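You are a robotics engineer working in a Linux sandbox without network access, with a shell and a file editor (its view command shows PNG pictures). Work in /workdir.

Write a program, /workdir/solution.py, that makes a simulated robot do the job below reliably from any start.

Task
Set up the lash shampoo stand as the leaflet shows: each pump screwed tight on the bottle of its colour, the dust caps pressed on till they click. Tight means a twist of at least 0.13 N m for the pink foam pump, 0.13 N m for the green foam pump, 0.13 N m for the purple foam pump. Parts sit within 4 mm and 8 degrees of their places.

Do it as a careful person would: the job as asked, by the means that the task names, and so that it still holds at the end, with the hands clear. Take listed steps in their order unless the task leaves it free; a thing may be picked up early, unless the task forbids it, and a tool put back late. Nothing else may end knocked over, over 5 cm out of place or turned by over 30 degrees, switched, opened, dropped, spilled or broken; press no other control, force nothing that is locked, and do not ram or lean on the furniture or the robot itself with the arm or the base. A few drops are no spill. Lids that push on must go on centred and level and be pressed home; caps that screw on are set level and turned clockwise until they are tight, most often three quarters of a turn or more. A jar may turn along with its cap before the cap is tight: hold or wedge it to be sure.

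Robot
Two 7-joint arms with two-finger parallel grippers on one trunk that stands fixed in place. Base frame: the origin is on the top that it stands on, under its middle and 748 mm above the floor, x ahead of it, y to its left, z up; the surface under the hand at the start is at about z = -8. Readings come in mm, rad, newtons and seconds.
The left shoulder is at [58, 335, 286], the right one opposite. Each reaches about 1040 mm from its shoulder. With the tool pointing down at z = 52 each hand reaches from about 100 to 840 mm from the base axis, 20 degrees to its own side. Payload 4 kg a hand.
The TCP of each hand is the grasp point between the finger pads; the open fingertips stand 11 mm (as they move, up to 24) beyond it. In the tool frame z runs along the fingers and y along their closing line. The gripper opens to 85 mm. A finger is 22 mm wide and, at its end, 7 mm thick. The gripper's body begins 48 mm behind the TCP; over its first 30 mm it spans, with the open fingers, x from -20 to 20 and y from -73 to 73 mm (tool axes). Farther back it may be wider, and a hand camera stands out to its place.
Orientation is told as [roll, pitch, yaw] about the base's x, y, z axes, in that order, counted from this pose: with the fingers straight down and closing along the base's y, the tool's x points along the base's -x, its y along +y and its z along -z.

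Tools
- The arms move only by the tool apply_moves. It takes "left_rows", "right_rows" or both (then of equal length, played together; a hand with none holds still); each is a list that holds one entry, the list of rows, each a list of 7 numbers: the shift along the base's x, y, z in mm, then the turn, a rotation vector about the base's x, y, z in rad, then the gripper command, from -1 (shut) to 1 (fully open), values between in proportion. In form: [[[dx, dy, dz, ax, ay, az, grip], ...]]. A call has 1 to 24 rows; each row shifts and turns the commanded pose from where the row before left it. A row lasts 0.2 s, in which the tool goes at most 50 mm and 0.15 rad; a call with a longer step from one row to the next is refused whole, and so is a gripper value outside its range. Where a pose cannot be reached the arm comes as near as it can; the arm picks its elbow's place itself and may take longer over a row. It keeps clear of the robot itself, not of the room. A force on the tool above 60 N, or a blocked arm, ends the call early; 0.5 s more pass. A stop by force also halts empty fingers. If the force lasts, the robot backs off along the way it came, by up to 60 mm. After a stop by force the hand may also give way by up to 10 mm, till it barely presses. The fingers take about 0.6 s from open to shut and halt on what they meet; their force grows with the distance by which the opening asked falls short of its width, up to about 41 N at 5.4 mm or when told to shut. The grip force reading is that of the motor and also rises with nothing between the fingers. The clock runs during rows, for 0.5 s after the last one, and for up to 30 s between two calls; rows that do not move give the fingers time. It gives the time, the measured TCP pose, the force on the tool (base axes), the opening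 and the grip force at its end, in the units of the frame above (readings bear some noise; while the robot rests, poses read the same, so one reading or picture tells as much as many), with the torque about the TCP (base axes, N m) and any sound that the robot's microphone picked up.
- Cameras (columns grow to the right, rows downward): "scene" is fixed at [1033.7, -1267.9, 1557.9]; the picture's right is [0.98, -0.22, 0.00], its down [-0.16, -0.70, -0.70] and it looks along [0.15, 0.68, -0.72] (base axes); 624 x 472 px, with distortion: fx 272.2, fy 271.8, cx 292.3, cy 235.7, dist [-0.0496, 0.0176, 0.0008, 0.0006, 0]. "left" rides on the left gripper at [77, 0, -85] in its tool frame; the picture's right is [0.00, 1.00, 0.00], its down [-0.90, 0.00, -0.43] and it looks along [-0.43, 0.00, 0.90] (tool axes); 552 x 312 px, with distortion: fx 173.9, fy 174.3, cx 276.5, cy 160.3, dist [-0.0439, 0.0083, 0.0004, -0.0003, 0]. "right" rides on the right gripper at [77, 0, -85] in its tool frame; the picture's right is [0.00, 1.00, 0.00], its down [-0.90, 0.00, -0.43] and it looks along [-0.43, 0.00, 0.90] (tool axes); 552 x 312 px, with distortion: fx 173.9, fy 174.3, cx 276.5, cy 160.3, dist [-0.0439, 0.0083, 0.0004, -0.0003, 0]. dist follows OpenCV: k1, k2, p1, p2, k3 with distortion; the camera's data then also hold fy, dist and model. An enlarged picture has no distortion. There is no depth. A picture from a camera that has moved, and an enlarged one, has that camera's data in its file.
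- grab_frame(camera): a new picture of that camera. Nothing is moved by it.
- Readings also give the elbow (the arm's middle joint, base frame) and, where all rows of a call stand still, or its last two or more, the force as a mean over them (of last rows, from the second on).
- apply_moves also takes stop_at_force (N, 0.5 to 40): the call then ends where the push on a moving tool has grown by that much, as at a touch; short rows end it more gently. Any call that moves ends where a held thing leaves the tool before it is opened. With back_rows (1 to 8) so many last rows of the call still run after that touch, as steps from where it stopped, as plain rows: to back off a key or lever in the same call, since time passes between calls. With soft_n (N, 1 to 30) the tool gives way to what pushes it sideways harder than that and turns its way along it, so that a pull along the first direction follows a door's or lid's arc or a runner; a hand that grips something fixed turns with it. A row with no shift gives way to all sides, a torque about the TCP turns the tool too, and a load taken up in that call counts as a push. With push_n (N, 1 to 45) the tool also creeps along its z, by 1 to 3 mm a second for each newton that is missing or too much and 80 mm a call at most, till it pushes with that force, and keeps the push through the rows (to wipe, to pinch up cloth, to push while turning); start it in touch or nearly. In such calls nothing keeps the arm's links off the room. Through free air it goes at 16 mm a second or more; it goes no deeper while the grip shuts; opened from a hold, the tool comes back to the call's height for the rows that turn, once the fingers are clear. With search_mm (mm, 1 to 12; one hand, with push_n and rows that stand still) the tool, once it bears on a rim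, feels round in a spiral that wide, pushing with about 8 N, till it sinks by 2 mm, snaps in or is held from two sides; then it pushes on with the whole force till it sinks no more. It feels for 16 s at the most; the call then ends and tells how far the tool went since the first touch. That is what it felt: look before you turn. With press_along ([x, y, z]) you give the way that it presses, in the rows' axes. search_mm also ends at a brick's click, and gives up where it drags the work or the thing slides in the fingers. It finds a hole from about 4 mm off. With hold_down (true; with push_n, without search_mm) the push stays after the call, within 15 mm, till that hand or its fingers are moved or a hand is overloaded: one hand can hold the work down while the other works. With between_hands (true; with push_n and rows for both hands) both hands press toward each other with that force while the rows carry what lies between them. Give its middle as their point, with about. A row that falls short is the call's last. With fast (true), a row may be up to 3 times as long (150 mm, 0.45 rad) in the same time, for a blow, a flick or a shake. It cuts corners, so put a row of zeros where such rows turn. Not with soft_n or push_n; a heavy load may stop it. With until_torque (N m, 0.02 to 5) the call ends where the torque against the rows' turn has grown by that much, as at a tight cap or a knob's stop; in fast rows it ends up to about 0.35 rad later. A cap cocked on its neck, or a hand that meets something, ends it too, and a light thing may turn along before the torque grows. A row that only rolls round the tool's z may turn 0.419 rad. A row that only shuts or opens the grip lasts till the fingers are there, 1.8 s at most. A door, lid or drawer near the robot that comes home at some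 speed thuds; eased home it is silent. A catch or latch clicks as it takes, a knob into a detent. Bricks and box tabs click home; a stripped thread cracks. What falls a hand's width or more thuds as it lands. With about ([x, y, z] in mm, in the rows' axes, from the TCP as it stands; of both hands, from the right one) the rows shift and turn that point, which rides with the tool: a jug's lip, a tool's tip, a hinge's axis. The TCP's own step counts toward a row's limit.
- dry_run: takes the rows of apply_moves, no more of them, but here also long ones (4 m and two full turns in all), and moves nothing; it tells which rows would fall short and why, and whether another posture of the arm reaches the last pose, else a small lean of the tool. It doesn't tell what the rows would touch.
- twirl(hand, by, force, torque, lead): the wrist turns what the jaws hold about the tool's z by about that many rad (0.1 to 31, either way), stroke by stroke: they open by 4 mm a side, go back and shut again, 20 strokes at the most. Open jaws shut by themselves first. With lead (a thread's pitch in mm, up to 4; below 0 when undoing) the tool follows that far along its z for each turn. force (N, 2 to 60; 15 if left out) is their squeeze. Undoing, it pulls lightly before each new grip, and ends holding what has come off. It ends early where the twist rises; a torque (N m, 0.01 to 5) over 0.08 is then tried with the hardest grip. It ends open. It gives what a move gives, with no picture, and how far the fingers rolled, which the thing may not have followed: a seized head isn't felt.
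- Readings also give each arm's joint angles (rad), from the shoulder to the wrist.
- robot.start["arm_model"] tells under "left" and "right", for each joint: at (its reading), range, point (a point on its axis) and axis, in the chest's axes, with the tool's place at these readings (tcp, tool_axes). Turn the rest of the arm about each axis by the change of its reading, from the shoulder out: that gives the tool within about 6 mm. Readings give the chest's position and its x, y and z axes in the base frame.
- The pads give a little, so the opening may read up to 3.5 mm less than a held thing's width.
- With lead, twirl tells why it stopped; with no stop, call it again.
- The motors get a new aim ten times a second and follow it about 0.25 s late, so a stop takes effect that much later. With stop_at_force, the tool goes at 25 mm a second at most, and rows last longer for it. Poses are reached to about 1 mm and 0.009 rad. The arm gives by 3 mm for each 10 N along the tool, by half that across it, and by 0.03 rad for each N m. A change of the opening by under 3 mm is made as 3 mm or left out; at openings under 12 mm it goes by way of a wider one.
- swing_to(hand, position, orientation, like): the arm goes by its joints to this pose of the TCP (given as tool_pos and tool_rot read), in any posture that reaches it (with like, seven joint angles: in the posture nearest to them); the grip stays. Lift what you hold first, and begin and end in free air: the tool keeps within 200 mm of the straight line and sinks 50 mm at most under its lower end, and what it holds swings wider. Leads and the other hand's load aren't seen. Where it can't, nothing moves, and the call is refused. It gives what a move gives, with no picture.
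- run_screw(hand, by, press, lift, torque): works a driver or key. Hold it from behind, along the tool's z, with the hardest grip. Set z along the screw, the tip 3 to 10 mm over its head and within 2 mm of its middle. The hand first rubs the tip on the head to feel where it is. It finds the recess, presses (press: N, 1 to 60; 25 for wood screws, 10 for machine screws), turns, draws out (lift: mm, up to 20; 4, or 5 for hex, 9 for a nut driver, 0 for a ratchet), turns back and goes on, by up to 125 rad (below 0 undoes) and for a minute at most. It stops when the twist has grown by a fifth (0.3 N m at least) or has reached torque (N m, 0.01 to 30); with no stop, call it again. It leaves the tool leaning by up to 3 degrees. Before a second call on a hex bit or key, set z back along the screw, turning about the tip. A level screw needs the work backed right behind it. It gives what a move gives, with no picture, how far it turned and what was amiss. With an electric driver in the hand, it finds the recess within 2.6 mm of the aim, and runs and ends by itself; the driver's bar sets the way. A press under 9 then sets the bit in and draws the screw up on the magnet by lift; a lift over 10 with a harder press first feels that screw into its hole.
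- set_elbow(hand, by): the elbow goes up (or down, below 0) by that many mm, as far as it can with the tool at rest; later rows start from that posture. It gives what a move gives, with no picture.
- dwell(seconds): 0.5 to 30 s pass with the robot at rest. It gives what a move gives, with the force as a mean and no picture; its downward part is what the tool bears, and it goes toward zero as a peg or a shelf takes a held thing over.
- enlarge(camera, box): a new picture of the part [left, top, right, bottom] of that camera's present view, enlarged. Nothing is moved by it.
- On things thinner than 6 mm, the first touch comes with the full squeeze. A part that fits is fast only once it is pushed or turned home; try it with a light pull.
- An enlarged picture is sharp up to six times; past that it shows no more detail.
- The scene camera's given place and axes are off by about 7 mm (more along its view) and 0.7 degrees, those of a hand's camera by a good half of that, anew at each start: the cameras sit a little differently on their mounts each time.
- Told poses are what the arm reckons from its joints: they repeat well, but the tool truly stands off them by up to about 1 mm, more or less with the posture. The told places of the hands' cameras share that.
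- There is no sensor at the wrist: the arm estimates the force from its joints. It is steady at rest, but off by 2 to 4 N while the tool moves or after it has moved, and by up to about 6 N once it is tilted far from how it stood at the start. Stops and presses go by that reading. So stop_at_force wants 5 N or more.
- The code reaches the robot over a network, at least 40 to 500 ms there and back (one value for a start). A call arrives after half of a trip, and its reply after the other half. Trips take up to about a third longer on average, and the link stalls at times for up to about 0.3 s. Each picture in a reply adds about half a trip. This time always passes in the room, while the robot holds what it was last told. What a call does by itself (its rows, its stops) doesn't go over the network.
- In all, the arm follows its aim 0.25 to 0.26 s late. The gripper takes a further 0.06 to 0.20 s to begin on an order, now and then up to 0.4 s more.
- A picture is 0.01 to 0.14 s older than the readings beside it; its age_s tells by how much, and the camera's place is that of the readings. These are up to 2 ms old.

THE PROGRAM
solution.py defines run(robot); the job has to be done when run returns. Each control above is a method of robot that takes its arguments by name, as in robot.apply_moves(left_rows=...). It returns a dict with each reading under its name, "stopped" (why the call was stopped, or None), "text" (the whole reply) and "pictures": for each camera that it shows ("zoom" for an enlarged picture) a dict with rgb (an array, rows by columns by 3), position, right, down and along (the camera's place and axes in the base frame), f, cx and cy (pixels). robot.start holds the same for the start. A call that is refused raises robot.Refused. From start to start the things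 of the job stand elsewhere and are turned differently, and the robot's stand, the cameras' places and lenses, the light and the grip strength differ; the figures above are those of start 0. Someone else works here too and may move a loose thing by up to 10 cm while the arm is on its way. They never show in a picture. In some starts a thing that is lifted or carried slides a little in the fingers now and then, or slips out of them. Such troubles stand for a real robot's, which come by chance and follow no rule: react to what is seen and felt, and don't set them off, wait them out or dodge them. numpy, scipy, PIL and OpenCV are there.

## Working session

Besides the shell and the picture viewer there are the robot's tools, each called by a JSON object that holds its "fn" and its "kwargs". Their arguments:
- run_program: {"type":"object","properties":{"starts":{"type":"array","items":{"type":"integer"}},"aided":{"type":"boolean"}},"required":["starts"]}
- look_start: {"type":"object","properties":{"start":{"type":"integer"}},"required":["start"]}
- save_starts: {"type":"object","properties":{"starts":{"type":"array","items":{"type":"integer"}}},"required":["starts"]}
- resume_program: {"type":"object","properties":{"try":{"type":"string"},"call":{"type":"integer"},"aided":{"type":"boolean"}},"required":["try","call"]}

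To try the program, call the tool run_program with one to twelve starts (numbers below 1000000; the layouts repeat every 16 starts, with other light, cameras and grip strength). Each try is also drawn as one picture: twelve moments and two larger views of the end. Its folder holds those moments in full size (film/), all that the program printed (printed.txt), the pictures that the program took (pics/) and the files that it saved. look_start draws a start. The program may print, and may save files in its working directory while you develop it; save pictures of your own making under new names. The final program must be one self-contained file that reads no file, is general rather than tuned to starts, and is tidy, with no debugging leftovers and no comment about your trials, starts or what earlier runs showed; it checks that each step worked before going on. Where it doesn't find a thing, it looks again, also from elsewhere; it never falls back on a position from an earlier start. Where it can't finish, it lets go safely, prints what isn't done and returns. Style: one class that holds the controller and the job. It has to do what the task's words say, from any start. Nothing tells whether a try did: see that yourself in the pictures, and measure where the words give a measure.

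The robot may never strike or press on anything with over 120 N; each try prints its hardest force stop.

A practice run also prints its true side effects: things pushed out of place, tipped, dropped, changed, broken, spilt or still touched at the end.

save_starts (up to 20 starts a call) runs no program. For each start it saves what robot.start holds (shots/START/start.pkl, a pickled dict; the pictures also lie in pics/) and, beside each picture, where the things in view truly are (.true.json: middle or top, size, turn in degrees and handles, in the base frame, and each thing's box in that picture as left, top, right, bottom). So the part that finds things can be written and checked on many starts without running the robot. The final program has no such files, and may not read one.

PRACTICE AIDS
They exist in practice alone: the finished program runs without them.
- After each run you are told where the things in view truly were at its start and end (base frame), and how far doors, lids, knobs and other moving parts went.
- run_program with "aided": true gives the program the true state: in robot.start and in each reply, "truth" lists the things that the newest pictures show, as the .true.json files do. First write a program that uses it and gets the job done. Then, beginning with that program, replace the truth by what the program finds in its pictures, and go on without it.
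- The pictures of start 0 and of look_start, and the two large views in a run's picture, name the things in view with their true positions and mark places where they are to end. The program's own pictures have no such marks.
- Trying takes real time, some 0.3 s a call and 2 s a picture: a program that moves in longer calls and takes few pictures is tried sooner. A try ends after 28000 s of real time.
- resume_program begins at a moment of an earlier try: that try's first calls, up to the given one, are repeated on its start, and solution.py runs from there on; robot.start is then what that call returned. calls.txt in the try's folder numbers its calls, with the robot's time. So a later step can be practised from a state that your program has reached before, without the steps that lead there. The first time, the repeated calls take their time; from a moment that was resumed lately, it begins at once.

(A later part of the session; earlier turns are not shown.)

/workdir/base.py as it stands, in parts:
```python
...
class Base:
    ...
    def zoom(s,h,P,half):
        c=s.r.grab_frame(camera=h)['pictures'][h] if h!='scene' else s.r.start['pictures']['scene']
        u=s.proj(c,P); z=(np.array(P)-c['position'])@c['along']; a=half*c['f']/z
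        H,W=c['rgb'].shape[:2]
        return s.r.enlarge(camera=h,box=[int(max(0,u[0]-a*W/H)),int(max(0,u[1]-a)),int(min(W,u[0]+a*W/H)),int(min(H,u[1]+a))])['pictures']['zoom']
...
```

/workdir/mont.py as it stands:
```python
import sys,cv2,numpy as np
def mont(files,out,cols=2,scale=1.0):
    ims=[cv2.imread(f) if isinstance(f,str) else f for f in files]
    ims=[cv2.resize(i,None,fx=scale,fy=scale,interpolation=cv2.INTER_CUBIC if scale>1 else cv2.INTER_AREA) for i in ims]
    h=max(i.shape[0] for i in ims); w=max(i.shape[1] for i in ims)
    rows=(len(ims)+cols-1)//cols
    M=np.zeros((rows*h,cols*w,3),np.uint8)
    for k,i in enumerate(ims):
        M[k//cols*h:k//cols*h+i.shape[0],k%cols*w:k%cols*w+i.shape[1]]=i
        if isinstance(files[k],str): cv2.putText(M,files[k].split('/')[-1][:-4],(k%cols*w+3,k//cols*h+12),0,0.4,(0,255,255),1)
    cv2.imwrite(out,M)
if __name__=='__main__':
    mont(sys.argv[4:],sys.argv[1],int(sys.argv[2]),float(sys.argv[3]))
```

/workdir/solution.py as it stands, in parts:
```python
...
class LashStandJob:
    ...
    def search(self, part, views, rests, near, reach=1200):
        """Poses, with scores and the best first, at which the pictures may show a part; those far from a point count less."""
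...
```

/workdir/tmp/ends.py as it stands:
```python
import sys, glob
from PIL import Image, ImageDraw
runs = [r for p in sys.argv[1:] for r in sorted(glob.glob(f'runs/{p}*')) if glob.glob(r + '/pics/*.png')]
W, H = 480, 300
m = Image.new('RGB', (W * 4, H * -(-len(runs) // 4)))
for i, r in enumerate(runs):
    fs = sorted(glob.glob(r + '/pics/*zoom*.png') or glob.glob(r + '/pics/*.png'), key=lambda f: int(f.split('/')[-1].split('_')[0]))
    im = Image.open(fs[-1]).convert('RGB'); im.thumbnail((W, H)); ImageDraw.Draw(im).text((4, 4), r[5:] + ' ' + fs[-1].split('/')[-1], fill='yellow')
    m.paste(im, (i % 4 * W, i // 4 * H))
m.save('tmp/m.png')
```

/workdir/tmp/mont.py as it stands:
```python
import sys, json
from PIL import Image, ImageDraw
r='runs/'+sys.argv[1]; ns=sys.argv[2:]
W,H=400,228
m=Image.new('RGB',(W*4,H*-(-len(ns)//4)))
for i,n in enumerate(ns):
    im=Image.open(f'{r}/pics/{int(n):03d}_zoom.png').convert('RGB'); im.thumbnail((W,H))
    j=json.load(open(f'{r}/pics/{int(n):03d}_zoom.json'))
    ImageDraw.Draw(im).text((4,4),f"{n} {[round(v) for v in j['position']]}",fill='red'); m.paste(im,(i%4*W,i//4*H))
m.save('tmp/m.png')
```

{"fn": "run_program", "kwargs": {"starts": [240,241,242,243,244,245,246,247,248,249]}}

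```text
start 240: the program ran to its end; ended at 2041 s after 1209 calls; force stops 0; side effects: none; picture: runs/064_start240/film.png
truly, at the start (base frame, mm): foamer stand middle [460.0, -53.0, 8.0], turned -64.0 degrees; pink foamer bottle middle [366.0, -166.0, 45.0], turned 146.0 degrees; green foamer bottle middle [418.0, -305.0, 45.0], turned 46.0 degrees; purple foamer bottle middle [239.0, -175.0, 45.0], turned -148.0 degrees; cleansing brush middle [252.0, -246.0, 47.0], turned 49.0 degrees; cleansing brush middle [305.0, -186.0, 47.0], turned 49.0 degrees; pink foam pump middle [728.0, 366.0, 17.0], turned 30.0 degrees; clear dust cap middle [645.0, 1.0, 9.0], turned 4.0 degrees; green foam pump middle [566.0, 347.0, 10.0], turned 139.0 degrees; clear dust cap middle [742.0, 120.0, 15.0], turned 68.0 degrees; purple foam pump middle [641.0, 204.0, 16.0], turned -23.0 degrees; clear dust cap middle [781.0, 159.0, 15.0], turned 126.0 degrees; bottle tray middle [324.0, -255.0, 7.0], turned 49.0 degrees; pump tray middle [673.0, 182.0, 33.0], turned 48.0 degrees; lash shampoo stand leaflet middle [253.0, 150.0, 124.0], turned 43.0 degrees
truly, at the end (base frame, mm): foamer stand middle [460.0, -53.0, 8.0], turned -64.0 degrees; pink foamer bottle middle [441.0, 15.0, 47.0], turned 93.0 degrees; green foamer bottle middle [471.0, -48.0, 47.0], turned 112.0 degrees; purple foamer bottle middle [500.0, -110.0, 47.0], turned -141.0 degrees; cleansing brush middle [419.0, -34.0, 49.0], turned 159.0 degrees; cleansing brush middle [449.0, -97.0, 49.0], turned -26.0 degrees; pink foam pump middle [441.0, 15.0, 69.0], turned -77.0 degrees; clear dust cap middle [441.0, 15.0, 115.0], turned 64.0 degrees; green foam pump middle [471.0,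 -48.0, 69.0], turned 11.0 degrees; clear dust cap middle [471.0, -48.0, 115.0], turned 9.0 degrees; purple foam pump middle [500.0, -110.0, 69.0], turned 6.0 degrees; clear dust cap middle [500.0, -110.0, 115.0], turned 57.0 degrees; pink staff t-shirt middle [344.0, 597.0, 40.0], its own corners (two of the hem, then the upper outer ends) [[420.0, 541.0, 0.0], [324.0, 590.0, -2.0], [490.0, 640.0, 8.0], [356.0, 507.0, -2.0]], the middle of its top edge [283.0, 695.0, 1.0], 12% lying open; linen tub middle [353.0, 620.0, 34.0], turned 48.0 degrees
truly, parts that move: rose blush compact lid turns from 0 (shut) to 105 (open) degrees: -0 at the start, -0 to -0 on the way, -0 at the end; nude eye palette lid turns from 0 (shut) to 105 (open) degrees: 105 at the start, 105 to 105 on the way, 105 at the end; blonde brow powder case lid turns from 0 (shut) to 105 (open) degrees: -0 at the start, -0 to -0 on the way, -0 at the end
Setback: the brush slipped out of the fingers.
Setback: the brush slipped out of the fingers.
The stand is set up.

start 241: the program ran to its end; ended at 1540 s after 1131 calls; force stops 0; side effects: none; picture: runs/064_start241/film.png
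truly, at the start (base frame, mm): foamer stand middle [489.0, -35.0, 11.0], turned 59.0 degrees; pink foamer bottle middle [155.0, -199.0, 48.0], turned 99.0 degrees; green foamer bottle middle [265.0, -316.0, 48.0], turned 75.0 degrees; purple foamer bottle middle [377.0, -270.0, 48.0], turned 168.0 degrees; cleansing brush middle [221.0, -186.0, 50.0], turned 41.0 degrees; cleansing brush middle [282.0, -134.0, 50.0], turned 41.0 degrees; pink foam pump middle [774.0, 299.0, 13.0], turned 107.0 degrees; clear dust cap middle [675.0, 140.0, 18.0], turned -30.0 degrees; green foam pump middle [715.0, 244.0, 26.0], turned 176.0 degrees; clear dust cap middle [720.0, 98.0, 18.0], turned 145.0 degrees; purple foam pump middle [603.0, 109.0, 19.0], turned -54.0 degrees; clear dust cap middle [816.0, 165.0, 18.0], turned -150.0 degrees; lash shampoo stand leaflet middle [233.0, 162.0, 128.0], turned 41.0 degrees; bottle tray middle [291.0, -206.0, 10.0], turned 41.0 degrees; pump tray middle [695.0, 199.0, 36.0], turned 43.0 degrees
truly, at the end (base frame, mm): foamer stand middle [490.0, -35.0, 11.0], turned 60.0 degrees; pink foamer bottle middle [446.0, -89.0, 50.0], turned 96.0 degrees; green foamer bottle middle [480.0, -29.0, 50.0], turned 74.0 degrees; purple foamer bottle middle [515.0, 30.0, 50.0], turned 142.0 degrees; cleansing brush middle [532.0, -19.0, 52.0], turned -34.0 degrees; cleansing brush middle [498.0, -78.0, 52.0], turned 35.0 degrees; pink foam pump middle [446.0, -89.0, 72.0], turned 108.0 degrees; clear dust cap middle [446.0, -89.0, 118.0], turned -45.0 degrees; green foam pump middle [480.0, -29.0, 72.0], turned -3.0 degrees; clear dust cap middle [480.0, -29.0, 118.0], turned 144.0 degrees; purple foam pump middle [515.0, 30.0, 72.0],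 turned -80.0 degrees; clear dust cap middle [515.0, 30.0, 118.0], turned 155.0 degrees; pink staff t-shirt middle [403.0, 641.0, 44.0], its own corners (two of the hem, then the upper outer ends) [[474.0, 578.0, 3.0], [382.0, 636.0, 1.0], [552.0, 672.0, 12.0], [408.0, 550.0, 1.0]], the middle of its top edge [351.0, 743.0, 5.0], 12% lying open; linen tub middle [414.0, 662.0, 37.0], turned 43.0 degrees
truly, parts that move: rose blush compact lid turns from 0 (shut) to 105 (open) degrees: -0 at the start, -0 to -0 on the way, -0 at the end; blonde brow powder case lid turns from 0 (shut) to 105 (open) degrees: -0 at the start, -0 to -0 on the way, -0 at the end; nude eye palette lid turns from 0 (shut) to 105 (open) degrees: 105 at the start, 105 to 105 on the way, 105 at the end
The stand is set up.

start 242: the program ran to its end; ended at 1915 s after 1161 calls; force stops 0; side effects: none; picture: runs/064_start242/film.png
truly, at the start (base frame, mm): foamer stand middle [495.0, -71.0, 10.0], turned -39.0 degrees; pink foamer bottle middle [345.0, -245.0, 47.0], turned -162.0 degrees; green foamer bottle middle [206.0, -334.0, 47.0], turned 145.0 degrees; purple foamer bottle middle [428.0, -294.0, 47.0], turned 52.0 degrees; cleansing brush middle [226.0, -291.0, 49.0], turned 45.0 degrees; cleansing brush middle [283.0, -234.0, 49.0], turned 45.0 degrees; pink foam pump middle [716.0, 276.0, 19.0], turned -19.0 degrees; green foam pump middle [605.0, 181.0, 18.0], turned -37.0 degrees; clear dust cap middle [754.0, 49.0, 17.0], turned 45.0 degrees; purple foam pump middle [619.0, 32.0, 18.0], turned 44.0 degrees; clear dust cap middle [833.0, 55.0, 17.0], turned 142.0 degrees; lash shampoo stand leaflet middle [298.0, 104.0, 126.0], turned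 45.0 degrees; bottle tray middle [297.0, -305.0, 9.0], turned 45.0 degrees; pump tray middle [712.0, 92.0, 35.0], turned 45.0 degrees
truly, at the end (base frame, mm): foamer stand middle [502.0, -69.0, 10.0], turned -40.0 degrees; pink foamer bottle middle [458.0, -15.0, 49.0], turned 176.0 degrees; green foamer bottle middle [509.0, -61.0, 49.0], turned 80.0 degrees; purple foamer bottle middle [561.0, -103.0, 49.0], turned 42.0 degrees; cleansing brush middle [458.0, -68.0, 51.0], turned -82.0 degrees; cleansing brush middle [510.0, -113.0, 51.0], turned -150.0 degrees; pink foam pump middle [458.0, -15.0, 71.0], turned 55.0 degrees; clear dust cap middle [458.0, -15.0, 117.0], turned -26.0 degrees; green foam pump middle [509.0, -61.0, 71.0], turned 43.0 degrees; clear dust cap middle [509.0, -61.0, 117.0], turned 13.0 degrees; purple foam pump middle [561.0, -103.0, 71.0], turned 72.0 degrees; clear dust cap middle [561.0, -103.0, 117.0], turned 157.0 degrees; pink staff t-shirt middle [422.0, 557.0, 42.0], its own corners (two of the hem, then the upper outer ends) [[492.0, 495.0, 2.0], [401.0, 552.0, 0.0], [571.0, 588.0, 10.0], [426.0, 466.0, 0.0]], the middle of its top edge [369.0, 659.0, 3.0], 12% lying open; linen tub middle [433.0, 579.0, 36.0], turned 43.0 degrees; bottle tray middle [297.0, -305.0, 9.0], turned 45.0 degrees
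truly, parts that move: blonde brow powder case lid turns from 0 (shut) to 105 (open) degrees: -0 at the start, -0 to -0 on the way, -0 at the end; rose blush compact lid turns from 0 (shut) to 105 (open) degrees: 17.2 at the start, 17.2 to 17.2 on the way, 17.2 at the end; nude eye palette lid turns from 0 (shut) to 105 (open) degrees: 99.3 at the start, 99.3 to 99.3 on the way, 99.3 at the end
Setback: the fingers did not close on the purple pump.
Setback: the fingers did not close on the purple pump.
Setback: the fingers did not close on the purple pump.
Setback: the fingers did not close on the purple pump.
Setback: the fingers did not close on the purple pump.
Setback: the fingers did not close on the purple pump.
Setback: the fingers did not close on the cap.
The stand is set up.

start 243: the program ran to its end; ended at 1759 s after 1168 calls; force stops 0; side effects: none; picture: runs/064_start243/film.png
truly, at the start (base frame, mm): foamer stand middle [446.0, 0.0, 7.0], turned -107.0 degrees; pink foamer bottle middle [197.0, -209.0, 45.0], turned 83.0 degrees; green foamer bottle middle [367.0, -289.0, 45.0], turned 144.0 degrees; purple foamer bottle middle [330.0, -402.0, 45.0], turned -145.0 degrees; cleansing brush middle [292.0, -193.0, 46.0], turned 45.0 degrees; pink foam pump middle [736.0, 315.0, 10.0], turned 79.0 degrees; clear dust cap middle [683.0, 63.0, 14.0], turned -33.0 degrees; green foam pump middle [642.0, 166.0, 16.0], turned -111.0 degrees; clear dust cap middle [743.0, 162.0, 14.0], turned -13.0 degrees; purple foam pump middle [510.0, 211.0, 16.0], turned 7.0 degrees; clear dust cap middle [756.0, 220.0, 14.0], turned 52.0 degrees; lash shampoo stand leaflet middle [281.0, 132.0, 124.0], turned 52.0 degrees; pump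 tray middle [664.0, 200.0, 32.0], turned 52.0 degrees; bottle tray middle [306.0, -264.0, 6.0], turned 45.0 degrees
truly, at the end (base frame, mm): foamer stand middle [445.0, 1.0, 7.0], turned -107.0 degrees; pink foamer bottle middle [477.0, 62.0, 47.0], turned 88.0 degrees; green foamer bottle middle [457.0, -3.0, 47.0], turned 141.0 degrees; purple foamer bottle middle [436.0, -68.0, 47.0], turned -173.0 degrees; cleansing brush middle [408.0, -23.0, 48.0], turned 180.0 degrees; cleansing brush middle [428.0, 42.0, 48.0], turned -180.0 degrees; pink foam pump middle [477.0, 62.0, 69.0], turned -92.0 degrees; clear dust cap middle [477.0, 62.0, 114.0], turned -78.0 degrees; green foam pump middle [457.0, -3.0, 69.0], turned -143.0 degrees; clear dust cap middle [457.0, -3.0, 114.0], turned -21.0 degrees; purple foam pump middle [436.0, -68.0, 69.0], turned 16.0 degrees; clear dust cap middle [436.0, -68.0, 114.0], turned 31.0 degrees; pink staff t-shirt middle [337.0, 592.0, 40.0], its own corners (two of the hem, then the upper outer ends) [[415.0, 539.0, 0.0], [316.0, 584.0, -2.0], [480.0, 641.0, 8.0], [353.0, 502.0, -3.0]], the middle of its top edge [271.0, 687.0, 1.0], 12% lying open; linen tub middle [344.0, 615.0, 34.0], turned 51.0 degrees; bottle tray middle [306.0, -264.0, 6.0], turned 45.0 degrees
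truly, parts that move: rose blush compact lid turns from 0 (shut) to 105 (open) degrees: -0 at the start, -0 to -0 on the way, -0 at the end; nude eye palette lid turns from 0 (shut) to 105 (open) degrees: 100.9 at the start, 100.9 to 100.9 on the way, 100.9 at the end; blonde brow powder case lid turns from 0 (shut) to 105 (open) degrees: -0 at the start, -0 to -0 on the way, -0 at the end
The stand is set up.

start 244: the program ran to its end; ended at 1579 s after 1108 calls; force stops 0; side effects: none; picture: runs/064_start244/film.png
truly, at the start (base frame, mm): foamer stand middle [514.0, 90.0, 14.0], turned -112.0 degrees; pink foamer bottle middle [531.0, -129.0, 51.0], turned 40.0 degrees; green foamer bottle middle [473.0, -237.0, 51.0], turned 85.0 degrees; purple foamer bottle middle [530.0, -298.0, 51.0], turned -151.0 degrees; cleansing brush middle [433.0, -226.0, 53.0], turned 82.0 degrees; cleansing brush middle [445.0, -147.0, 53.0], turned 82.0 degrees; pink foam pump middle [537.0, 360.0, 22.0], turned 31.0 degrees; clear dust cap middle [649.0, 330.0, 21.0], turned 59.0 degrees; green foam pump middle [557.0, 437.0, 22.0], turned 53.0 degrees; clear dust cap middle [661.0, 403.0, 21.0], turned -93.0 degrees; purple foam pump middle [446.0, 321.0, 31.0], turned 86.0 degrees; clear dust cap middle [664.0, 475.0, 21.0], turned -88.0 degrees; pump tray middle [557.0, 420.0, 39.0], turned 84.0 degrees; bottle tray middle [499.0, -195.0, 13.0], turned 82.0 degrees; lash shampoo stand leaflet middle [252.0, 198.0, 130.0], turned 84.0 degrees; rose blush compact lid middle [550.0, 858.0, 133.0], turned to -0.0 degrees (shut 0.0, open 105.0)
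truly, at the end (base frame, mm): foamer stand middle [514.0, 91.0, 14.0], turned -111.0 degrees; pink foamer bottle middle [551.0, 150.0, 53.0], turned 30.0 degrees; green foamer bottle middle [526.0, 86.0, 53.0], turned -37.0 degrees; purple foamer bottle middle [501.0, 22.0, 53.0], turned -78.0 degrees; cleansing brush middle [476.0, 70.0, 55.0], turned -173.0 degrees; cleansing brush middle [500.0, 133.0, 55.0], turned -124.0 degrees; pink foam pump middle [551.0, 150.0, 75.0], turned -64.0 degrees; clear dust cap middle [551.0, 150.0, 121.0], turned 29.0 degrees; green foam pump middle [526.0, 86.0, 75.0], turned 25.0 degrees; clear dust cap middle [501.0, 22.0, 121.0], turned -157.0 degrees; purple foam pump middle [501.0, 22.0, 75.0], turned 66.0 degrees; clear dust cap middle [526.0, 86.0, 121.0], turned -133.0 degrees; pink staff t-shirt middle [47.0, 564.0, 46.0], its own corners (two of the hem, then the upper outer ends) [[141.0, 563.0, 6.0], [35.0, 546.0, 4.0], [140.0, 684.0, 14.0], [110.0, 498.0, 4.0]], the middle of its top edge [-60.0, 607.0, 7.0], 12% lying open; pump tray middle [557.0, 421.0, 39.0], turned 84.0 degrees; blonde brow powder case lid middle [412.0, 872.0, 130.0], turned to -0.0 degrees (shut 0.0, open 105.0); lash shampoo stand leaflet middle [252.0, 198.0, 130.0], turned 84.0 degrees
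truly, parts that move: rose blush compact lid turns from 0 (shut) to 105 (open) degrees: -0 at the start, -0 to -0 on the way, -0 at the end; nude eye palette lid turns from 0 (shut) to 105 (open) degrees: 95.3 at the start, 95.3 to 95.3 on the way, 95.3 at the end; blonde brow powder case lid turns from 0 (shut) to 105 (open) degrees: -0 at the start, -0 to -0 on the way, -0 at the end
Setback: the green bottle slipped out of the fingers.
The stand is set up.

start 245: the program ran to its end; ended at 1752 s after 1263 calls; force stops 0; side effects: none; picture: runs/064_start245/film.png
truly, at the start (base frame, mm): foamer stand middle [592.0, 127.0, 14.0], turned -92.0 degrees; pink foamer bottle middle [561.0, -91.0, 51.0], turned 90.0 degrees; green foamer bottle middle [638.0, -258.0, 51.0], turned -104.0 degrees; purple foamer bottle middle [553.0, -270.0, 51.0], turned -80.0 degrees; cleansing brush middle [489.0, -204.0, 53.0], turned 83.0 degrees; cleansing brush middle [499.0, -124.0, 53.0], turned 83.0 degrees; pink foam pump middle [601.0, 374.0, 22.0], turned 85.0 degrees; clear dust cap middle [652.0, 335.0, 21.0], turned 75.0 degrees; green foam pump middle [621.0, 444.0, 22.0], turned 135.0 degrees; clear dust cap middle [707.0, 344.0, 21.0], turned -110.0 degrees; purple foam pump middle [487.0, 473.0, 22.0], turned 18.0 degrees; clear dust cap middle [742.0, 457.0, 21.0], turned 113.0 degrees; bottle tray middle [553.0, -171.0, 13.0], turned 83.0 degrees; lash shampoo stand leaflet middle [289.0, 92.0, 131.0], turned 88.0 degrees; pump tray middle [612.0, 420.0, 39.0], turned 75.0 degrees
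truly, at the end (base frame, mm): foamer stand middle [593.0, 124.0, 14.0], turned -92.0 degrees; pink foamer bottle middle [608.0, 191.0, 53.0], turned 134.0 degrees; green foamer bottle middle [605.0, 123.0, 53.0], turned 11.0 degrees; purple foamer bottle middle [603.0, 55.0, 53.0], turned -44.0 degrees; cleansing brush middle [563.0, 91.0, 55.0], turned 103.0 degrees; cleansing brush middle [567.0, 160.0, 55.0], turned -167.0 degrees; pink foam pump middle [608.0, 191.0, 75.0], turned -17.0 degrees; clear dust cap middle [605.0, 123.0, 121.0], turned 32.0 degrees; green foam pump middle [605.0, 123.0, 75.0], turned 16.0 degrees; clear dust cap middle [608.0, 191.0, 121.0], turned -149.0 degrees; purple foam pump middle [603.0, 55.0, 75.0], turned 18.0 degrees; clear dust cap middle [603.0, 55.0, 121.0], turned 57.0 degrees; pink staff t-shirt middle [88.0, 550.0, 47.0], its own corners (two of the hem, then the upper outer ends) [[182.0, 548.0, 6.0], [76.0, 532.0, 4.0], [181.0, 670.0, 15.0], [151.0, 483.0, 4.0]], the middle of its top edge [-19.0, 593.0, 8.0], 12% lying open; linen tub middle [82.0, 573.0, 40.0], turned 84.0 degrees
truly, parts that move: blonde brow powder case lid turns from 0 (shut) to 105 (open) degrees: -0 at the start, -0 to -0 on the way, -0 at the end; rose blush compact lid turns from 0 (shut) to 105 (open) degrees: -0 at the start, -0 to -0 on the way, -0 at the end; nude eye palette lid turns from 0 (shut) to 105 (open) degrees: 99.1 at the start, 99.1 to 99.1 on the way, 99.1 at the end
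The stand is set up.

start 246: the program ran to its end; ended at 2039 s after 1385 calls; force stops 0; side effects: none; picture: runs/064_start246/film.png
truly, at the start (base frame, mm): foamer stand middle [440.0, -3.0, 7.0], turned -43.0 degrees; pink foamer bottle middle [306.0, -283.0, 45.0], turned 37.0 degrees; green foamer bottle middle [424.0, -213.0, 45.0], turned 131.0 degrees; purple foamer bottle middle [175.0, -166.0, 45.0], turned -45.0 degrees; cleansing brush middle [239.0, -153.0, 46.0], turned 41.0 degrees; cleansing brush middle [299.0, -100.0, 46.0], turned 41.0 degrees; pink foam pump middle [506.0, 115.0, 17.0], turned -142.0 degrees; clear dust cap middle [668.0, 92.0, 14.0], turned 42.0 degrees; green foam pump middle [526.0, 208.0, 21.0], turned -116.0 degrees; clear dust cap middle [722.0, 167.0, 14.0], turned 8.0 degrees; purple foam pump middle [753.0, -3.0, 17.0], turned -4.0 degrees; clear dust cap middle [793.0, 141.0, 14.0], turned -92.0 degrees; lash shampoo stand leaflet middle [292.0, 183.0, 124.0], turned 42.0 degrees; bottle tray middle [309.0, -172.0, 6.0], turned 41.0 degrees; pump tray middle [681.0, 185.0, 32.0], turned 42.0 degrees
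truly, at the end (base frame, mm): foamer stand middle [441.0, -2.0, 7.0], turned -42.0 degrees; pink foamer bottle middle [400.0, 54.0, 47.0], turned 100.0 degrees; green foamer bottle middle [448.0, 7.0, 47.0], turned 161.0 degrees; purple foamer bottle middle [499.0, -39.0, 47.0], turned -55.0 degrees; cleansing brush middle [448.0, -44.0, 48.0], turned -99.0 degrees; cleansing brush middle [397.0, 0.0, 48.0], turned -54.0 degrees; pink foam pump middle [400.0, 54.0, 69.0], turned -45.0 degrees; clear dust cap middle [400.0, 54.0, 114.0], turned 53.0 degrees; green foam pump middle [448.0, 7.0, 69.0], turned 95.0 degrees; clear dust cap middle [499.0, -39.0, 114.0], turned -19.0 degrees; purple foam pump middle [499.0, -39.0, 69.0], turned -43.0 degrees; clear dust cap middle [448.0, 7.0, 114.0], turned -177.0 degrees; pink staff t-shirt middle [378.0, 621.0, 40.0], its own corners (two of the hem, then the upper outer ends) [[449.0, 558.0, 0.0], [357.0, 615.0, -2.0], [527.0, 652.0, 8.0], [383.0, 529.0, -3.0]], the middle of its top edge [325.0, 723.0, 1.0], 12% lying open; linen tub middle [389.0, 642.0, 34.0], turned 44.0 degrees; lash shampoo stand leaflet middle [292.0, 183.0, 124.0], turned 42.0 degrees
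truly, parts that move: blonde brow powder case lid turns from 0 (shut) to 105 (open) degrees: -0 at the start, -0 to -0 on the way, -0 at the end; rose blush compact lid turns from 0 (shut) to 105 (open) degrees: -0 at the start, -0 to -0 on the way, -0 at the end; nude eye palette lid turns from 0 (shut) to 105 (open) degrees: 101.2 at the start, 101.2 to 101.2 on the way, 101.2 at the end
Setback: the green bottle slipped out of the fingers.
Setback: the cap slipped out of the fingers.
The stand is set up.

start 247: the program ran to its end; ended at 1402 s after 1002 calls; force stops 0; side effects: none; picture: runs/064_start247/film.png
truly, at the start (base frame, mm): foamer stand middle [606.0, 344.0, 12.0], turned -165.0 degrees; pink foamer bottle middle [627.0, 55.0, 50.0], turned 38.0 degrees; green foamer bottle middle [606.0, -57.0, 50.0], turned -9.0 degrees; purple foamer bottle middle [525.0, 112.0, 50.0], turned -58.0 degrees; cleansing brush middle [574.0, 5.0, 51.0], turned 87.0 degrees; cleansing brush middle [578.0, 85.0, 51.0], turned 87.0 degrees; pink foam pump middle [456.0, 709.0, 27.0], turned 78.0 degrees; clear dust cap middle [591.0, 564.0, 19.0], turned 57.0 degrees; green foam pump middle [529.0, 626.0, 21.0], turned -168.0 degrees; clear dust cap middle [647.0, 639.0, 19.0], turned 75.0 degrees; purple foam pump middle [522.0, 440.0, 14.0], turned -86.0 degrees; clear dust cap middle [585.0, 645.0, 19.0], turned 4.0 degrees; lash shampoo stand leaflet middle [292.0, 184.0, 129.0], turned 100.0 degrees; pump tray middle [561.0, 624.0, 37.0], turned 98.0 degrees; bottle tray middle [636.0, 42.0, 11.0], turned 87.0 degrees
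truly, at the end (base frame, mm): foamer stand middle [608.0, 345.0, 12.0], turned -165.0 degrees; pink foamer bottle middle [677.0, 351.0, 52.0], turned 50.0 degrees; green foamer bottle middle [611.0, 334.0, 52.0], turned 46.0 degrees; purple foamer bottle middle [546.0, 316.0, 52.0], turned -29.0 degrees; cleansing brush middle [568.0, 364.0, 53.0], turned 117.0 degrees; cleansing brush middle [634.0, 382.0, 53.0], turned 23.0 degrees; pink foam pump middle [677.0, 351.0, 74.0], turned 95.0 degrees; clear dust cap middle [677.0, 351.0, 119.0], turned 20.0 degrees; green foam pump middle [611.0, 334.0, 74.0], turned -116.0 degrees; clear dust cap middle [611.0, 334.0, 119.0], turned 68.0 degrees; purple foam pump middle [546.0, 316.0, 74.0], turned 2.0 degrees; clear dust cap middle [546.0, 316.0, 119.0], turned -69.0 degrees; pump tray middle [561.0, 625.0, 37.0], turned 97.0 degrees; lash shampoo stand leaflet middle [292.0, 184.0, 129.0], turned 100.0 degrees
truly, parts that move: rose blush compact lid turns from 0 (shut) to 105 (open) degrees: -0 at the start, -0 to -0 on the way, -0 at the end; nude eye palette lid turns from 0 (shut) to 105 (open) degrees: 99.1 at the start, 99.1 to 99.1 on the way, 99.1 at the end; blonde brow powder case lid turns from 0 (shut) to 105 (open) degrees: -0 at the start, -0 to -0 on the way, -0 at the end
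The stand is set up.

start 248: the program ran to its end; ended at 2211 s after 1173 calls; force stops 0; side effects: none; picture: runs/064_start248/film.png
truly, at the start (base frame, mm): foamer stand middle [434.0, 20.0, 8.0], turned 105.0 degrees; pink foamer bottle middle [305.0, -201.0, 45.0], turned 36.0 degrees; green foamer bottle middle [142.0, -154.0, 45.0], turned 24.0 degrees; purple foamer bottle middle [289.0, -328.0, 45.0], turned 51.0 degrees; pink foam pump middle [613.0, 289.0, 16.0], turned -45.0 degrees; clear dust cap middle [624.0, 125.0, 15.0], turned 61.0 degrees; green foam pump middle [661.0, 250.0, 16.0], turned -3.0 degrees; clear dust cap middle [622.0, 24.0, 9.0], turned 139.0 degrees; purple foam pump middle [783.0, 145.0, 23.0], turned 173.0 degrees; clear dust cap middle [736.0, 171.0, 15.0], turned -17.0 degrees; lash shampoo stand leaflet middle [261.0, 206.0, 124.0], turned 44.0 degrees; pump tray middle [663.0, 226.0, 33.0], turned 50.0 degrees; bottle tray middle [245.0, -207.0, 7.0], turned 51.0 degrees
truly, at the end (base frame, mm): foamer stand middle [434.0, 19.0, 8.0], turned 106.0 degrees; pink foamer bottle middle [441.0, -50.0, 47.0], turned 55.0 degrees; green foamer bottle middle [421.0, 15.0, 47.0], turned 11.0 degrees; purple foamer bottle middle [403.0, 81.0, 47.0], turned 107.0 degrees; cleansing brush middle [451.0, 58.0, 49.0], turned 96.0 degrees; cleansing brush middle [470.0, -6.0, 49.0], turned 96.0 degrees; pink foam pump middle [441.0, -50.0, 69.0], turned 172.0 degrees; clear dust cap middle [421.0, 15.0, 114.0], turned -6.0 degrees; green foam pump middle [421.0, 15.0, 69.0], turned -56.0 degrees; clear dust cap middle [441.0, -50.0, 114.0], turned 139.0 degrees; purple foam pump middle [403.0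, 81.0, 69.0], turned -72.0 degrees; clear dust cap middle [403.0, 81.0, 114.0], turned -92.0 degrees; pink staff t-shirt middle [324.0, 651.0, 40.0], its own corners (two of the hem, then the upper outer ends) [[398.0, 592.0, 0.0], [303.0, 645.0, -2.0], [472.0, 689.0, 8.0], [333.0, 560.0, -2.0]], the middle of its top edge [267.0, 751.0, 1.0], 12% lying open; linen tub middle [334.0, 673.0, 34.0], turned 46.0 degrees; lash shampoo stand leaflet middle [261.0, 206.0, 124.0], turned 44.0 degrees
truly, parts that move: blonde brow powder case lid turns from 0 (shut) to 105 (open) degrees: -0 at the start, -0 to -0 on the way, -0 at the end; rose blush compact lid turns from 0 (shut) to 105 (open) degrees: 13.5 at the start, 13.5 to 13.5 on the way, 13.5 at the end; nude eye palette lid turns from 0 (shut) to 105 (open) degrees: 95.5 at the start, 95.5 to 95.5 on the way, 95.5 at the end
Setback: the fingers did not close on the pink pump.
Setback: the cap is no longer where it was.
The stand is set up.

start 249: the program ran to its end; ended at 1681 s after 1065 calls; force stops 0; side effects: none; picture: runs/064_start249/film.png
truly, at the start (base frame, mm): foamer stand middle [492.0, 14.0, 10.0], turned 141.0 degrees; pink foamer bottle middle [318.0, -132.0, 47.0], turned 17.0 degrees; green foamer bottle middle [212.0, -183.0, 47.0], turned -58.0 degrees; purple foamer bottle middle [435.0, -265.0, 47.0], turned 25.0 degrees; cleansing brush middle [238.0, -242.0, 49.0], turned 56.0 degrees; cleansing brush middle [284.0, -176.0, 49.0], turned 56.0 degrees; pink foam pump middle [735.0, 320.0, 18.0], turned 165.0 degrees; clear dust cap middle [709.0, 104.0, 17.0], turned 52.0 degrees; green foam pump middle [652.0, 214.0, 18.0], turned -46.0 degrees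; clear dust cap middle [765.0, 184.0, 17.0], turned -136.0 degrees; purple foam pump middle [530.0, 233.0, 18.0], turned 17.0 degrees; clear dust cap middle [765.0, 255.0, 17.0], turned 55.0 degrees; pump tray middle [678.0, 253.0, 35.0], turned 52.0 degrees; lash shampoo stand leaflet middle [244.0, 154.0, 126.0], turned 54.0 degrees; bottle tray middle [310.0, -243.0, 9.0], turned 56.0 degrees
truly, at the end (base frame, mm): foamer stand middle [492.0, 15.0, 10.0], turned 141.0 degrees; pink foamer bottle middle [539.0, -37.0, 49.0], turned 52.0 degrees; green foamer bottle middle [486.0, 6.0, 49.0], turned -38.0 degrees; purple foamer bottle middle [432.0, 48.0, 49.0], turned -6.0 degrees; cleansing brush middle [484.0, 57.0, 51.0], turned 80.0 degrees; cleansing brush middle [537.0, 15.0, 51.0], turned 80.0 degrees; pink foam pump middle [539.0, -37.0, 71.0], turned -8.0 degrees; clear dust cap middle [432.0, 48.0, 116.0], turned -13.0 degrees; green foam pump middle [486.0, 6.0, 71.0], turned -142.0 degrees; clear dust cap middle [486.0, 6.0, 116.0], turned 159.0 degrees; purple foam pump middle [432.0, 48.0, 71.0], turned 110.0 degrees; clear dust cap middle [539.0, -37.0, 116.0], turned 35.0 degrees; pink staff t-shirt middle [317.0, 636.0, 42.0], its own corners (two of the hem, then the upper outer ends) [[395.0, 584.0, 2.0], [297.0, 628.0, 0.0], [460.0, 687.0, 10.0], [334.0, 546.0, 0.0]], the middle of its top edge [250.0, 730.0, 3.0], 12% lying open; linen tub middle [324.0, 659.0, 36.0], turned 52.0 degrees
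truly, parts that move: blonde brow powder case lid turns from 0 (shut) to 105 (open) degrees: -0 at the start, -0 to -0 on the way, -0 at the end; rose blush compact lid turns from 0 (shut) to 105 (open) degrees: -0 at the start, -0 to -0 on the way, -0 at the end; nude eye palette lid turns from 0 (shut) to 105 (open) degrees: 105 at the start, 105 to 105 on the way, 105 at the end
The stand is set up.
```

```bash
cd /workdir; python3 tmp/ends.py 064; cp tmp/m.png tmp/m2.png; ls runs/064_start242/pics/*zoom.png | sed 's/.*\///;s/_.*//' | sort -n | awk '$1>280 && $1<900' | tr '\n' ' '
```

```text
288 289 300 303 305 307 317 327 342 343 348 350 352 358 359 374 377 384 461 463 464 471 475 480 490 493 503 506 510 521 531 532 544 546 553 642 645 647 649 654 665 667 671 683 685 690 701 704 710 721 723 732 743 746 750 761 763 768 778 787 796 798 804 814 822 823 835 837 894 896 897 
```

View /workdir/tmp/m2.png

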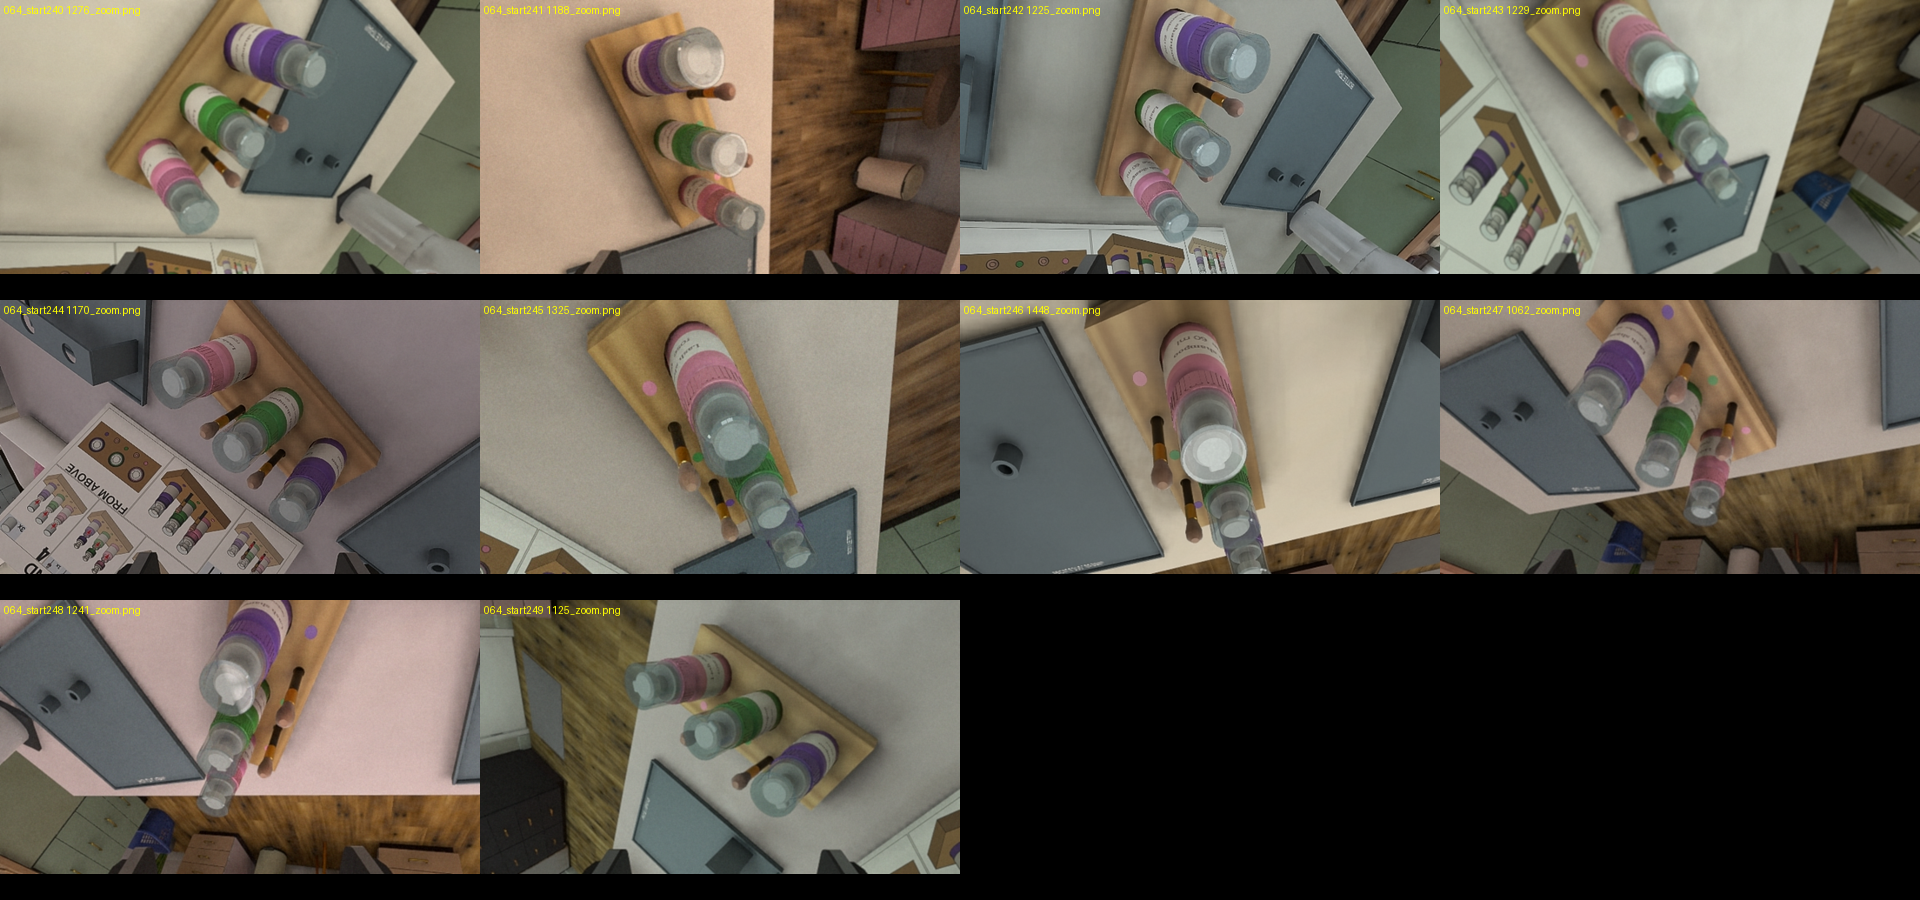

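```bash
cd /workdir; cmp solution.py tmp/solution_063.py && echo "clean build"; python3 tmp/mont.py 064_start242 647 649 654 665 671 685 690 704 710 723 732 746 750 763 768 778 787 798 804 814
```

```text
clean build
```

View /workdir/tmp/m.png

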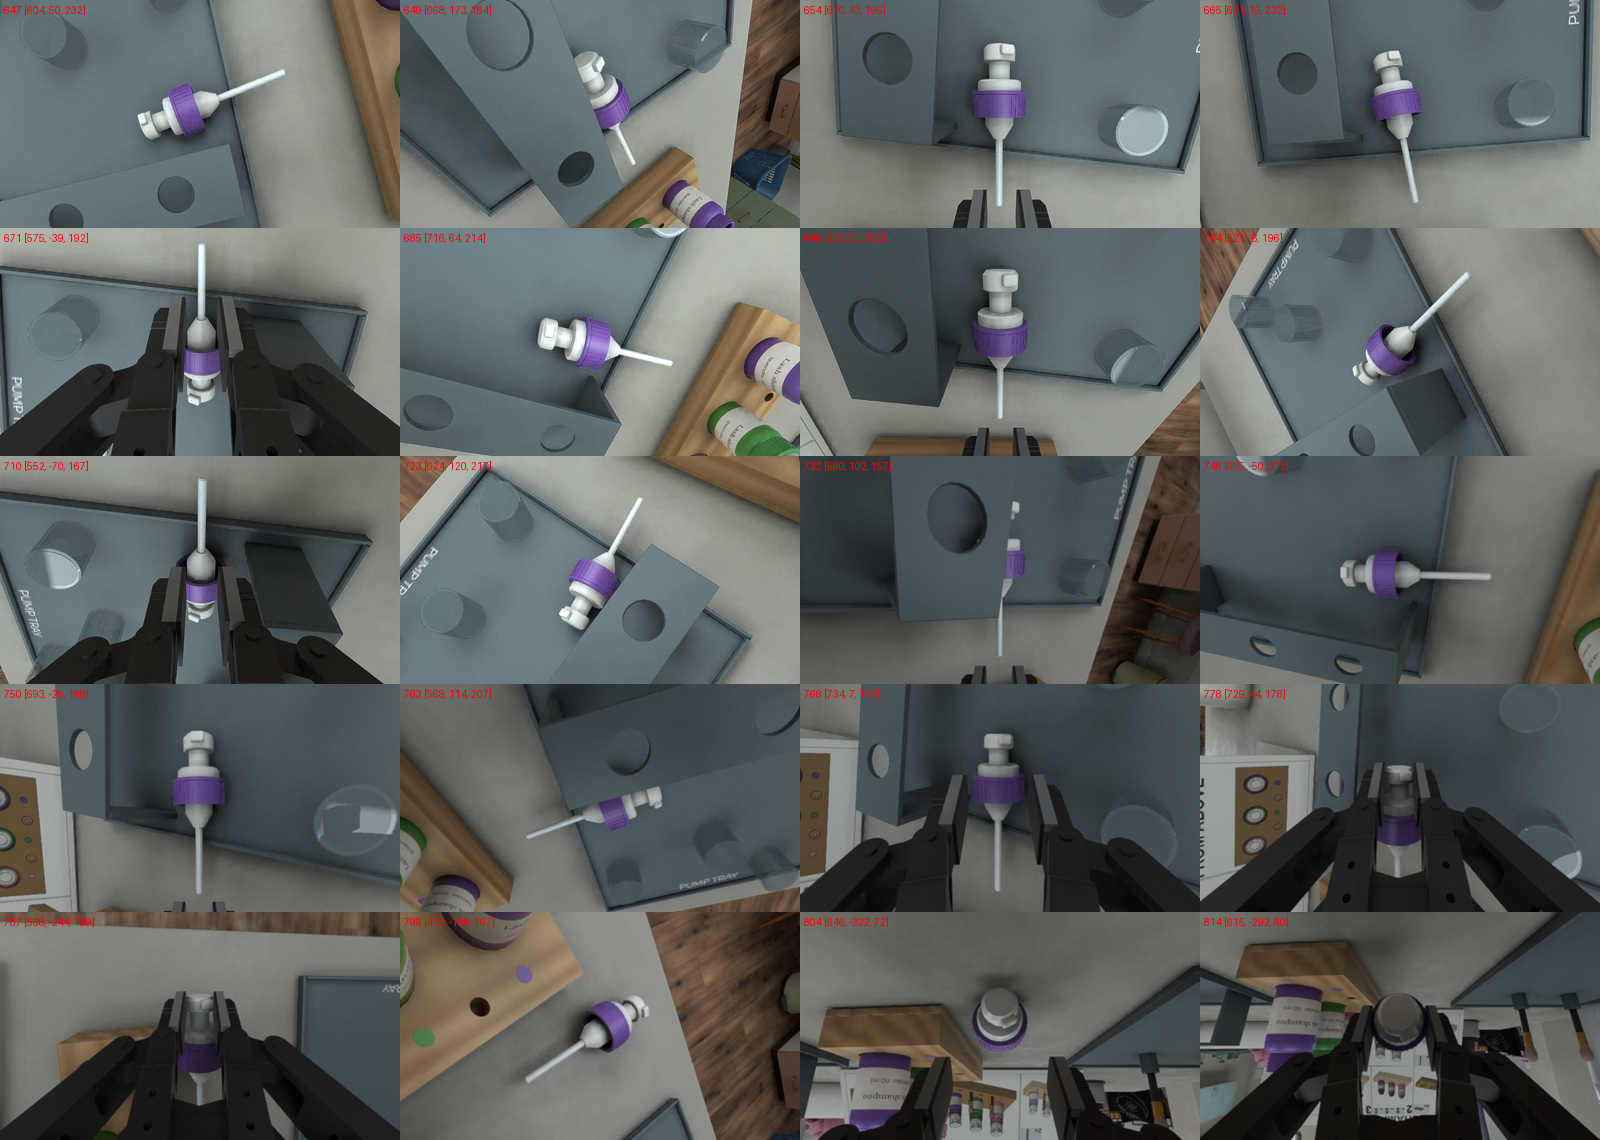

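```bash
cd /workdir; cmp solution.py tmp/solution_063.py && echo "clean build"; grep -n "SQUEEZE" src/00_head.py; python3 - <<'E'
import glob,re
for f in sorted(glob.glob('runs/0[3-6]*/log.txt')):
    if int(f[5:8])<35: continue
    L=open(f).read().split('\n'); out=[]
    for i,l in enumerate(L):
        m=re.search(r'grasp (\w+) st(38|15) .*\]$',l)
        if m and 'pump' in next(x for x in L[i::-1] if '== ' in x):
            nxt=L[i+1:i+9]; j=next((x for x in nxt if ' jaws 0.0' in x or 'grasp ' in x),'')
            if 'jaws' in j: out.append(m[1][0]+m[2]+':'+j.split('jaws ')[1]+(' MISS' if any('did not close' in x for x in nxt) else ''))
    empt=[l.split('jaws ')[1] for l in L if ' jaws 1.0' in l][:2]
    if out: print(f[5:-8],out,'empty',empt)
E
python3 - <<'E'
import glob
r='/workdir/runs/064_start242/'
calls=[l.split() for l in open(r+'calls.txt') if l[0].isdigit()]
en=[int(c[0]) for c in calls if c[-1]=='enlarge']
pics=sorted(int(f.split('/')[-1].split('_')[0]) for f in glob.glob(r+'pics/*zoom.png'))
m=dict(zip(pics,en)); print('; '.join(' '.join(c) for c in calls if m[654]<=int(c[0])<=m[665]))
E
```

```text
clean build
115:SQUEEZE = {"bottle": 10.0, "pump": 10.0, "cap": 4.5, "brush": 10.0}
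600 996.9 s enlarge; 601 998.1 s apply_moves; 602 1000.2 s apply_moves; 603 1001.1 s apply_moves; 604 1002.1 s apply_moves; 605 1003.0 s apply_moves; 606 1004.4 s apply_moves; 607 1005.7 s apply_moves; 608 1007.5 s apply_moves; 609 1009.0 s swing_to; 610 1010.5 s apply_moves; 611 1010.8 s enlarge
```

```bash
cd /workdir; python3 - <<'E'
import glob,re
for f in sorted(glob.glob('runs/0[3-6]*/log.txt')):
    if int(f[5:8])<35: continue
    L=open(f).read().split('\n'); out=[]
    for i,l in enumerate(L):
        m=re.search(r'grasp (\w+) st(38|15) .*\]$',l)
        if m and 'pump' in next(x for x in L[i::-1] if '== ' in x):
            nxt=L[i+1:i+9]; j=next((x for x in nxt if ' jaws -5.5' in x or 'grasp ' in x),'')
            if 'jaws' in j: out.append(m[1][0]+m[2]+':'+j.split('jaws -5.5 ')[1]+(' MISS' if any('did not close' in x for x in nxt) else '')+(' SLIP' if any('slipped' in x for x in nxt) else ''))
    empt=[l.split('jaws 1.0 ')[1] for l in L if ' jaws 1.0' in l][:1]
    if out: print(f[5:-8],out,'empty',empt)
E
cat > solution.py <<'E'
def run(robot):
    s = robot.start
    hand = min(("left","right"), key=lambda h: s[h+"_tool_pos"][2])
    print(hand, s[hand+"_tool_pos"], s[hand+"_opening"], s[hand+"_grasp_force"])
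    def play(dz, w):
        r = robot.apply_moves(**{hand+"_rows": [[[0,0,dz,0,0,0,w/42.5-1]]]})
        t = robot.grab_frame(camera=hand)["truth"]
        print(dz, w, r[hand+"_opening"], r[hand+"_grasp_force"], [(x["centre"], x["tilt"]) for x in t if x["name"]=="purple foam pump"])
    play(0, 0); play(12, 0); play(12, 0); play(-12, 0); play(-12, 0); play(0, 16); play(45, 16); play(0, 0); play(0, 0)
E
```

```text
035_start81 ['l15:4.8 40.9', 'l38:4.8 40.7', 'l38:4.8 40.1', 'l38:4.8 40.7 SLIP', 'r38:4.8 40.6 SLIP', 'l38:4.8 40.6', 'l38:4.8 40.0'] empty ['12.6 42.5']
035_start88 ['l15:4.8 62.8 SLIP', 'l38:4.8 63.4', 'l38:4.8 63.5'] empty []
035_start90 ['r38:4.9 52.9', 'l38:4.9 52.9 SLIP', 'r38:4.9 53.1'] empty ['0.0 44.6']
035_start94 ['r38:4.8 77.3', 'l38:4.8 77.2 SLIP'] empty ['12.9 79.6']
037_start101 ['l38:4.8 86.8'] empty ['12.8 88.1']
037_start107 ['l38:4.8 68.9'] empty ['13.2 71.4']
040_start113 ['l38:4.8 88.3'] empty ['0.0 68.5']
040_start114 ['l38:4.9 56.3 SLIP', 'l38:4.9 55.9'] empty []
040_start115 ['l38:4.8 90.5 SLIP'] empty []
040_start117 ['l38:5.0 35.1', 'r38:5.0 34.7 SLIP'] empty []
041_start119 ['l38:4.8 63.6', 'l38:4.8 63.3', 'l38:4.8 62.8'] empty []
041_start120 ['r15:4.8 53.6', 'l38:4.8 53.2', 'l38:4.8 52.8'] empty ['0.0 43.2']
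041_start121 ['l38:4.8 77.0'] empty []
041_start122 ['l38:4.8 52.0', 'l15:4.8 52.2'] empty []
041_start123 ['l38:4.8 67.1'] empty []
041_start126 ['l38:4.8 84.3'] empty []
041_start127 ['l15:4.8 41.9'] empty []
041_start129 ['l38:4.8 28.2'] empty ['0.0 25.4']
043_start142 ['l38:4.7 90.6'] empty ['0.0 66.1']
043_start143 ['l38:4.7 86.4'] empty ['0.0 50.3']
043_start145 ['r15:4.8 84.4'] empty []
043_start146 ['l38:4.8 88.5'] empty []
043_start147 ['l38:4.9 31.8'] empty []
043_start149 ['l38:4.8 34.7'] empty []
046_start151 ['l38:4.9 85.3'] empty []
046_start152 ['l38:4.9 32.1', 'l38:4.9 32.4', 'l38:4.9 31.2'] empty []
046_start154 ['l38:4.8 35.2'] empty []
046_start155 ['l38:4.8 49.5'] empty []
046_start158 ['l38:4.8 40.8'] empty []
046_start159 ['l15:4.8 93.0'] empty []
046_start161 ['r15:4.8 44.5'] empty []
046_start162 ['l38:4.8 35.9'] empty []
051_start181 ['l38:4.7 34.3'] empty []
051_start184 ['l38:0.0 46.5 MISS', 'l15:0.0 46.3 MISS'] empty ['0.0 46.6']
053_start186 ['l38:4.8 91.8'] empty []
063_start206 ['l38:4.8 93.2'] empty []
063_start211 ['l38:4.8 64.0'] empty []
```

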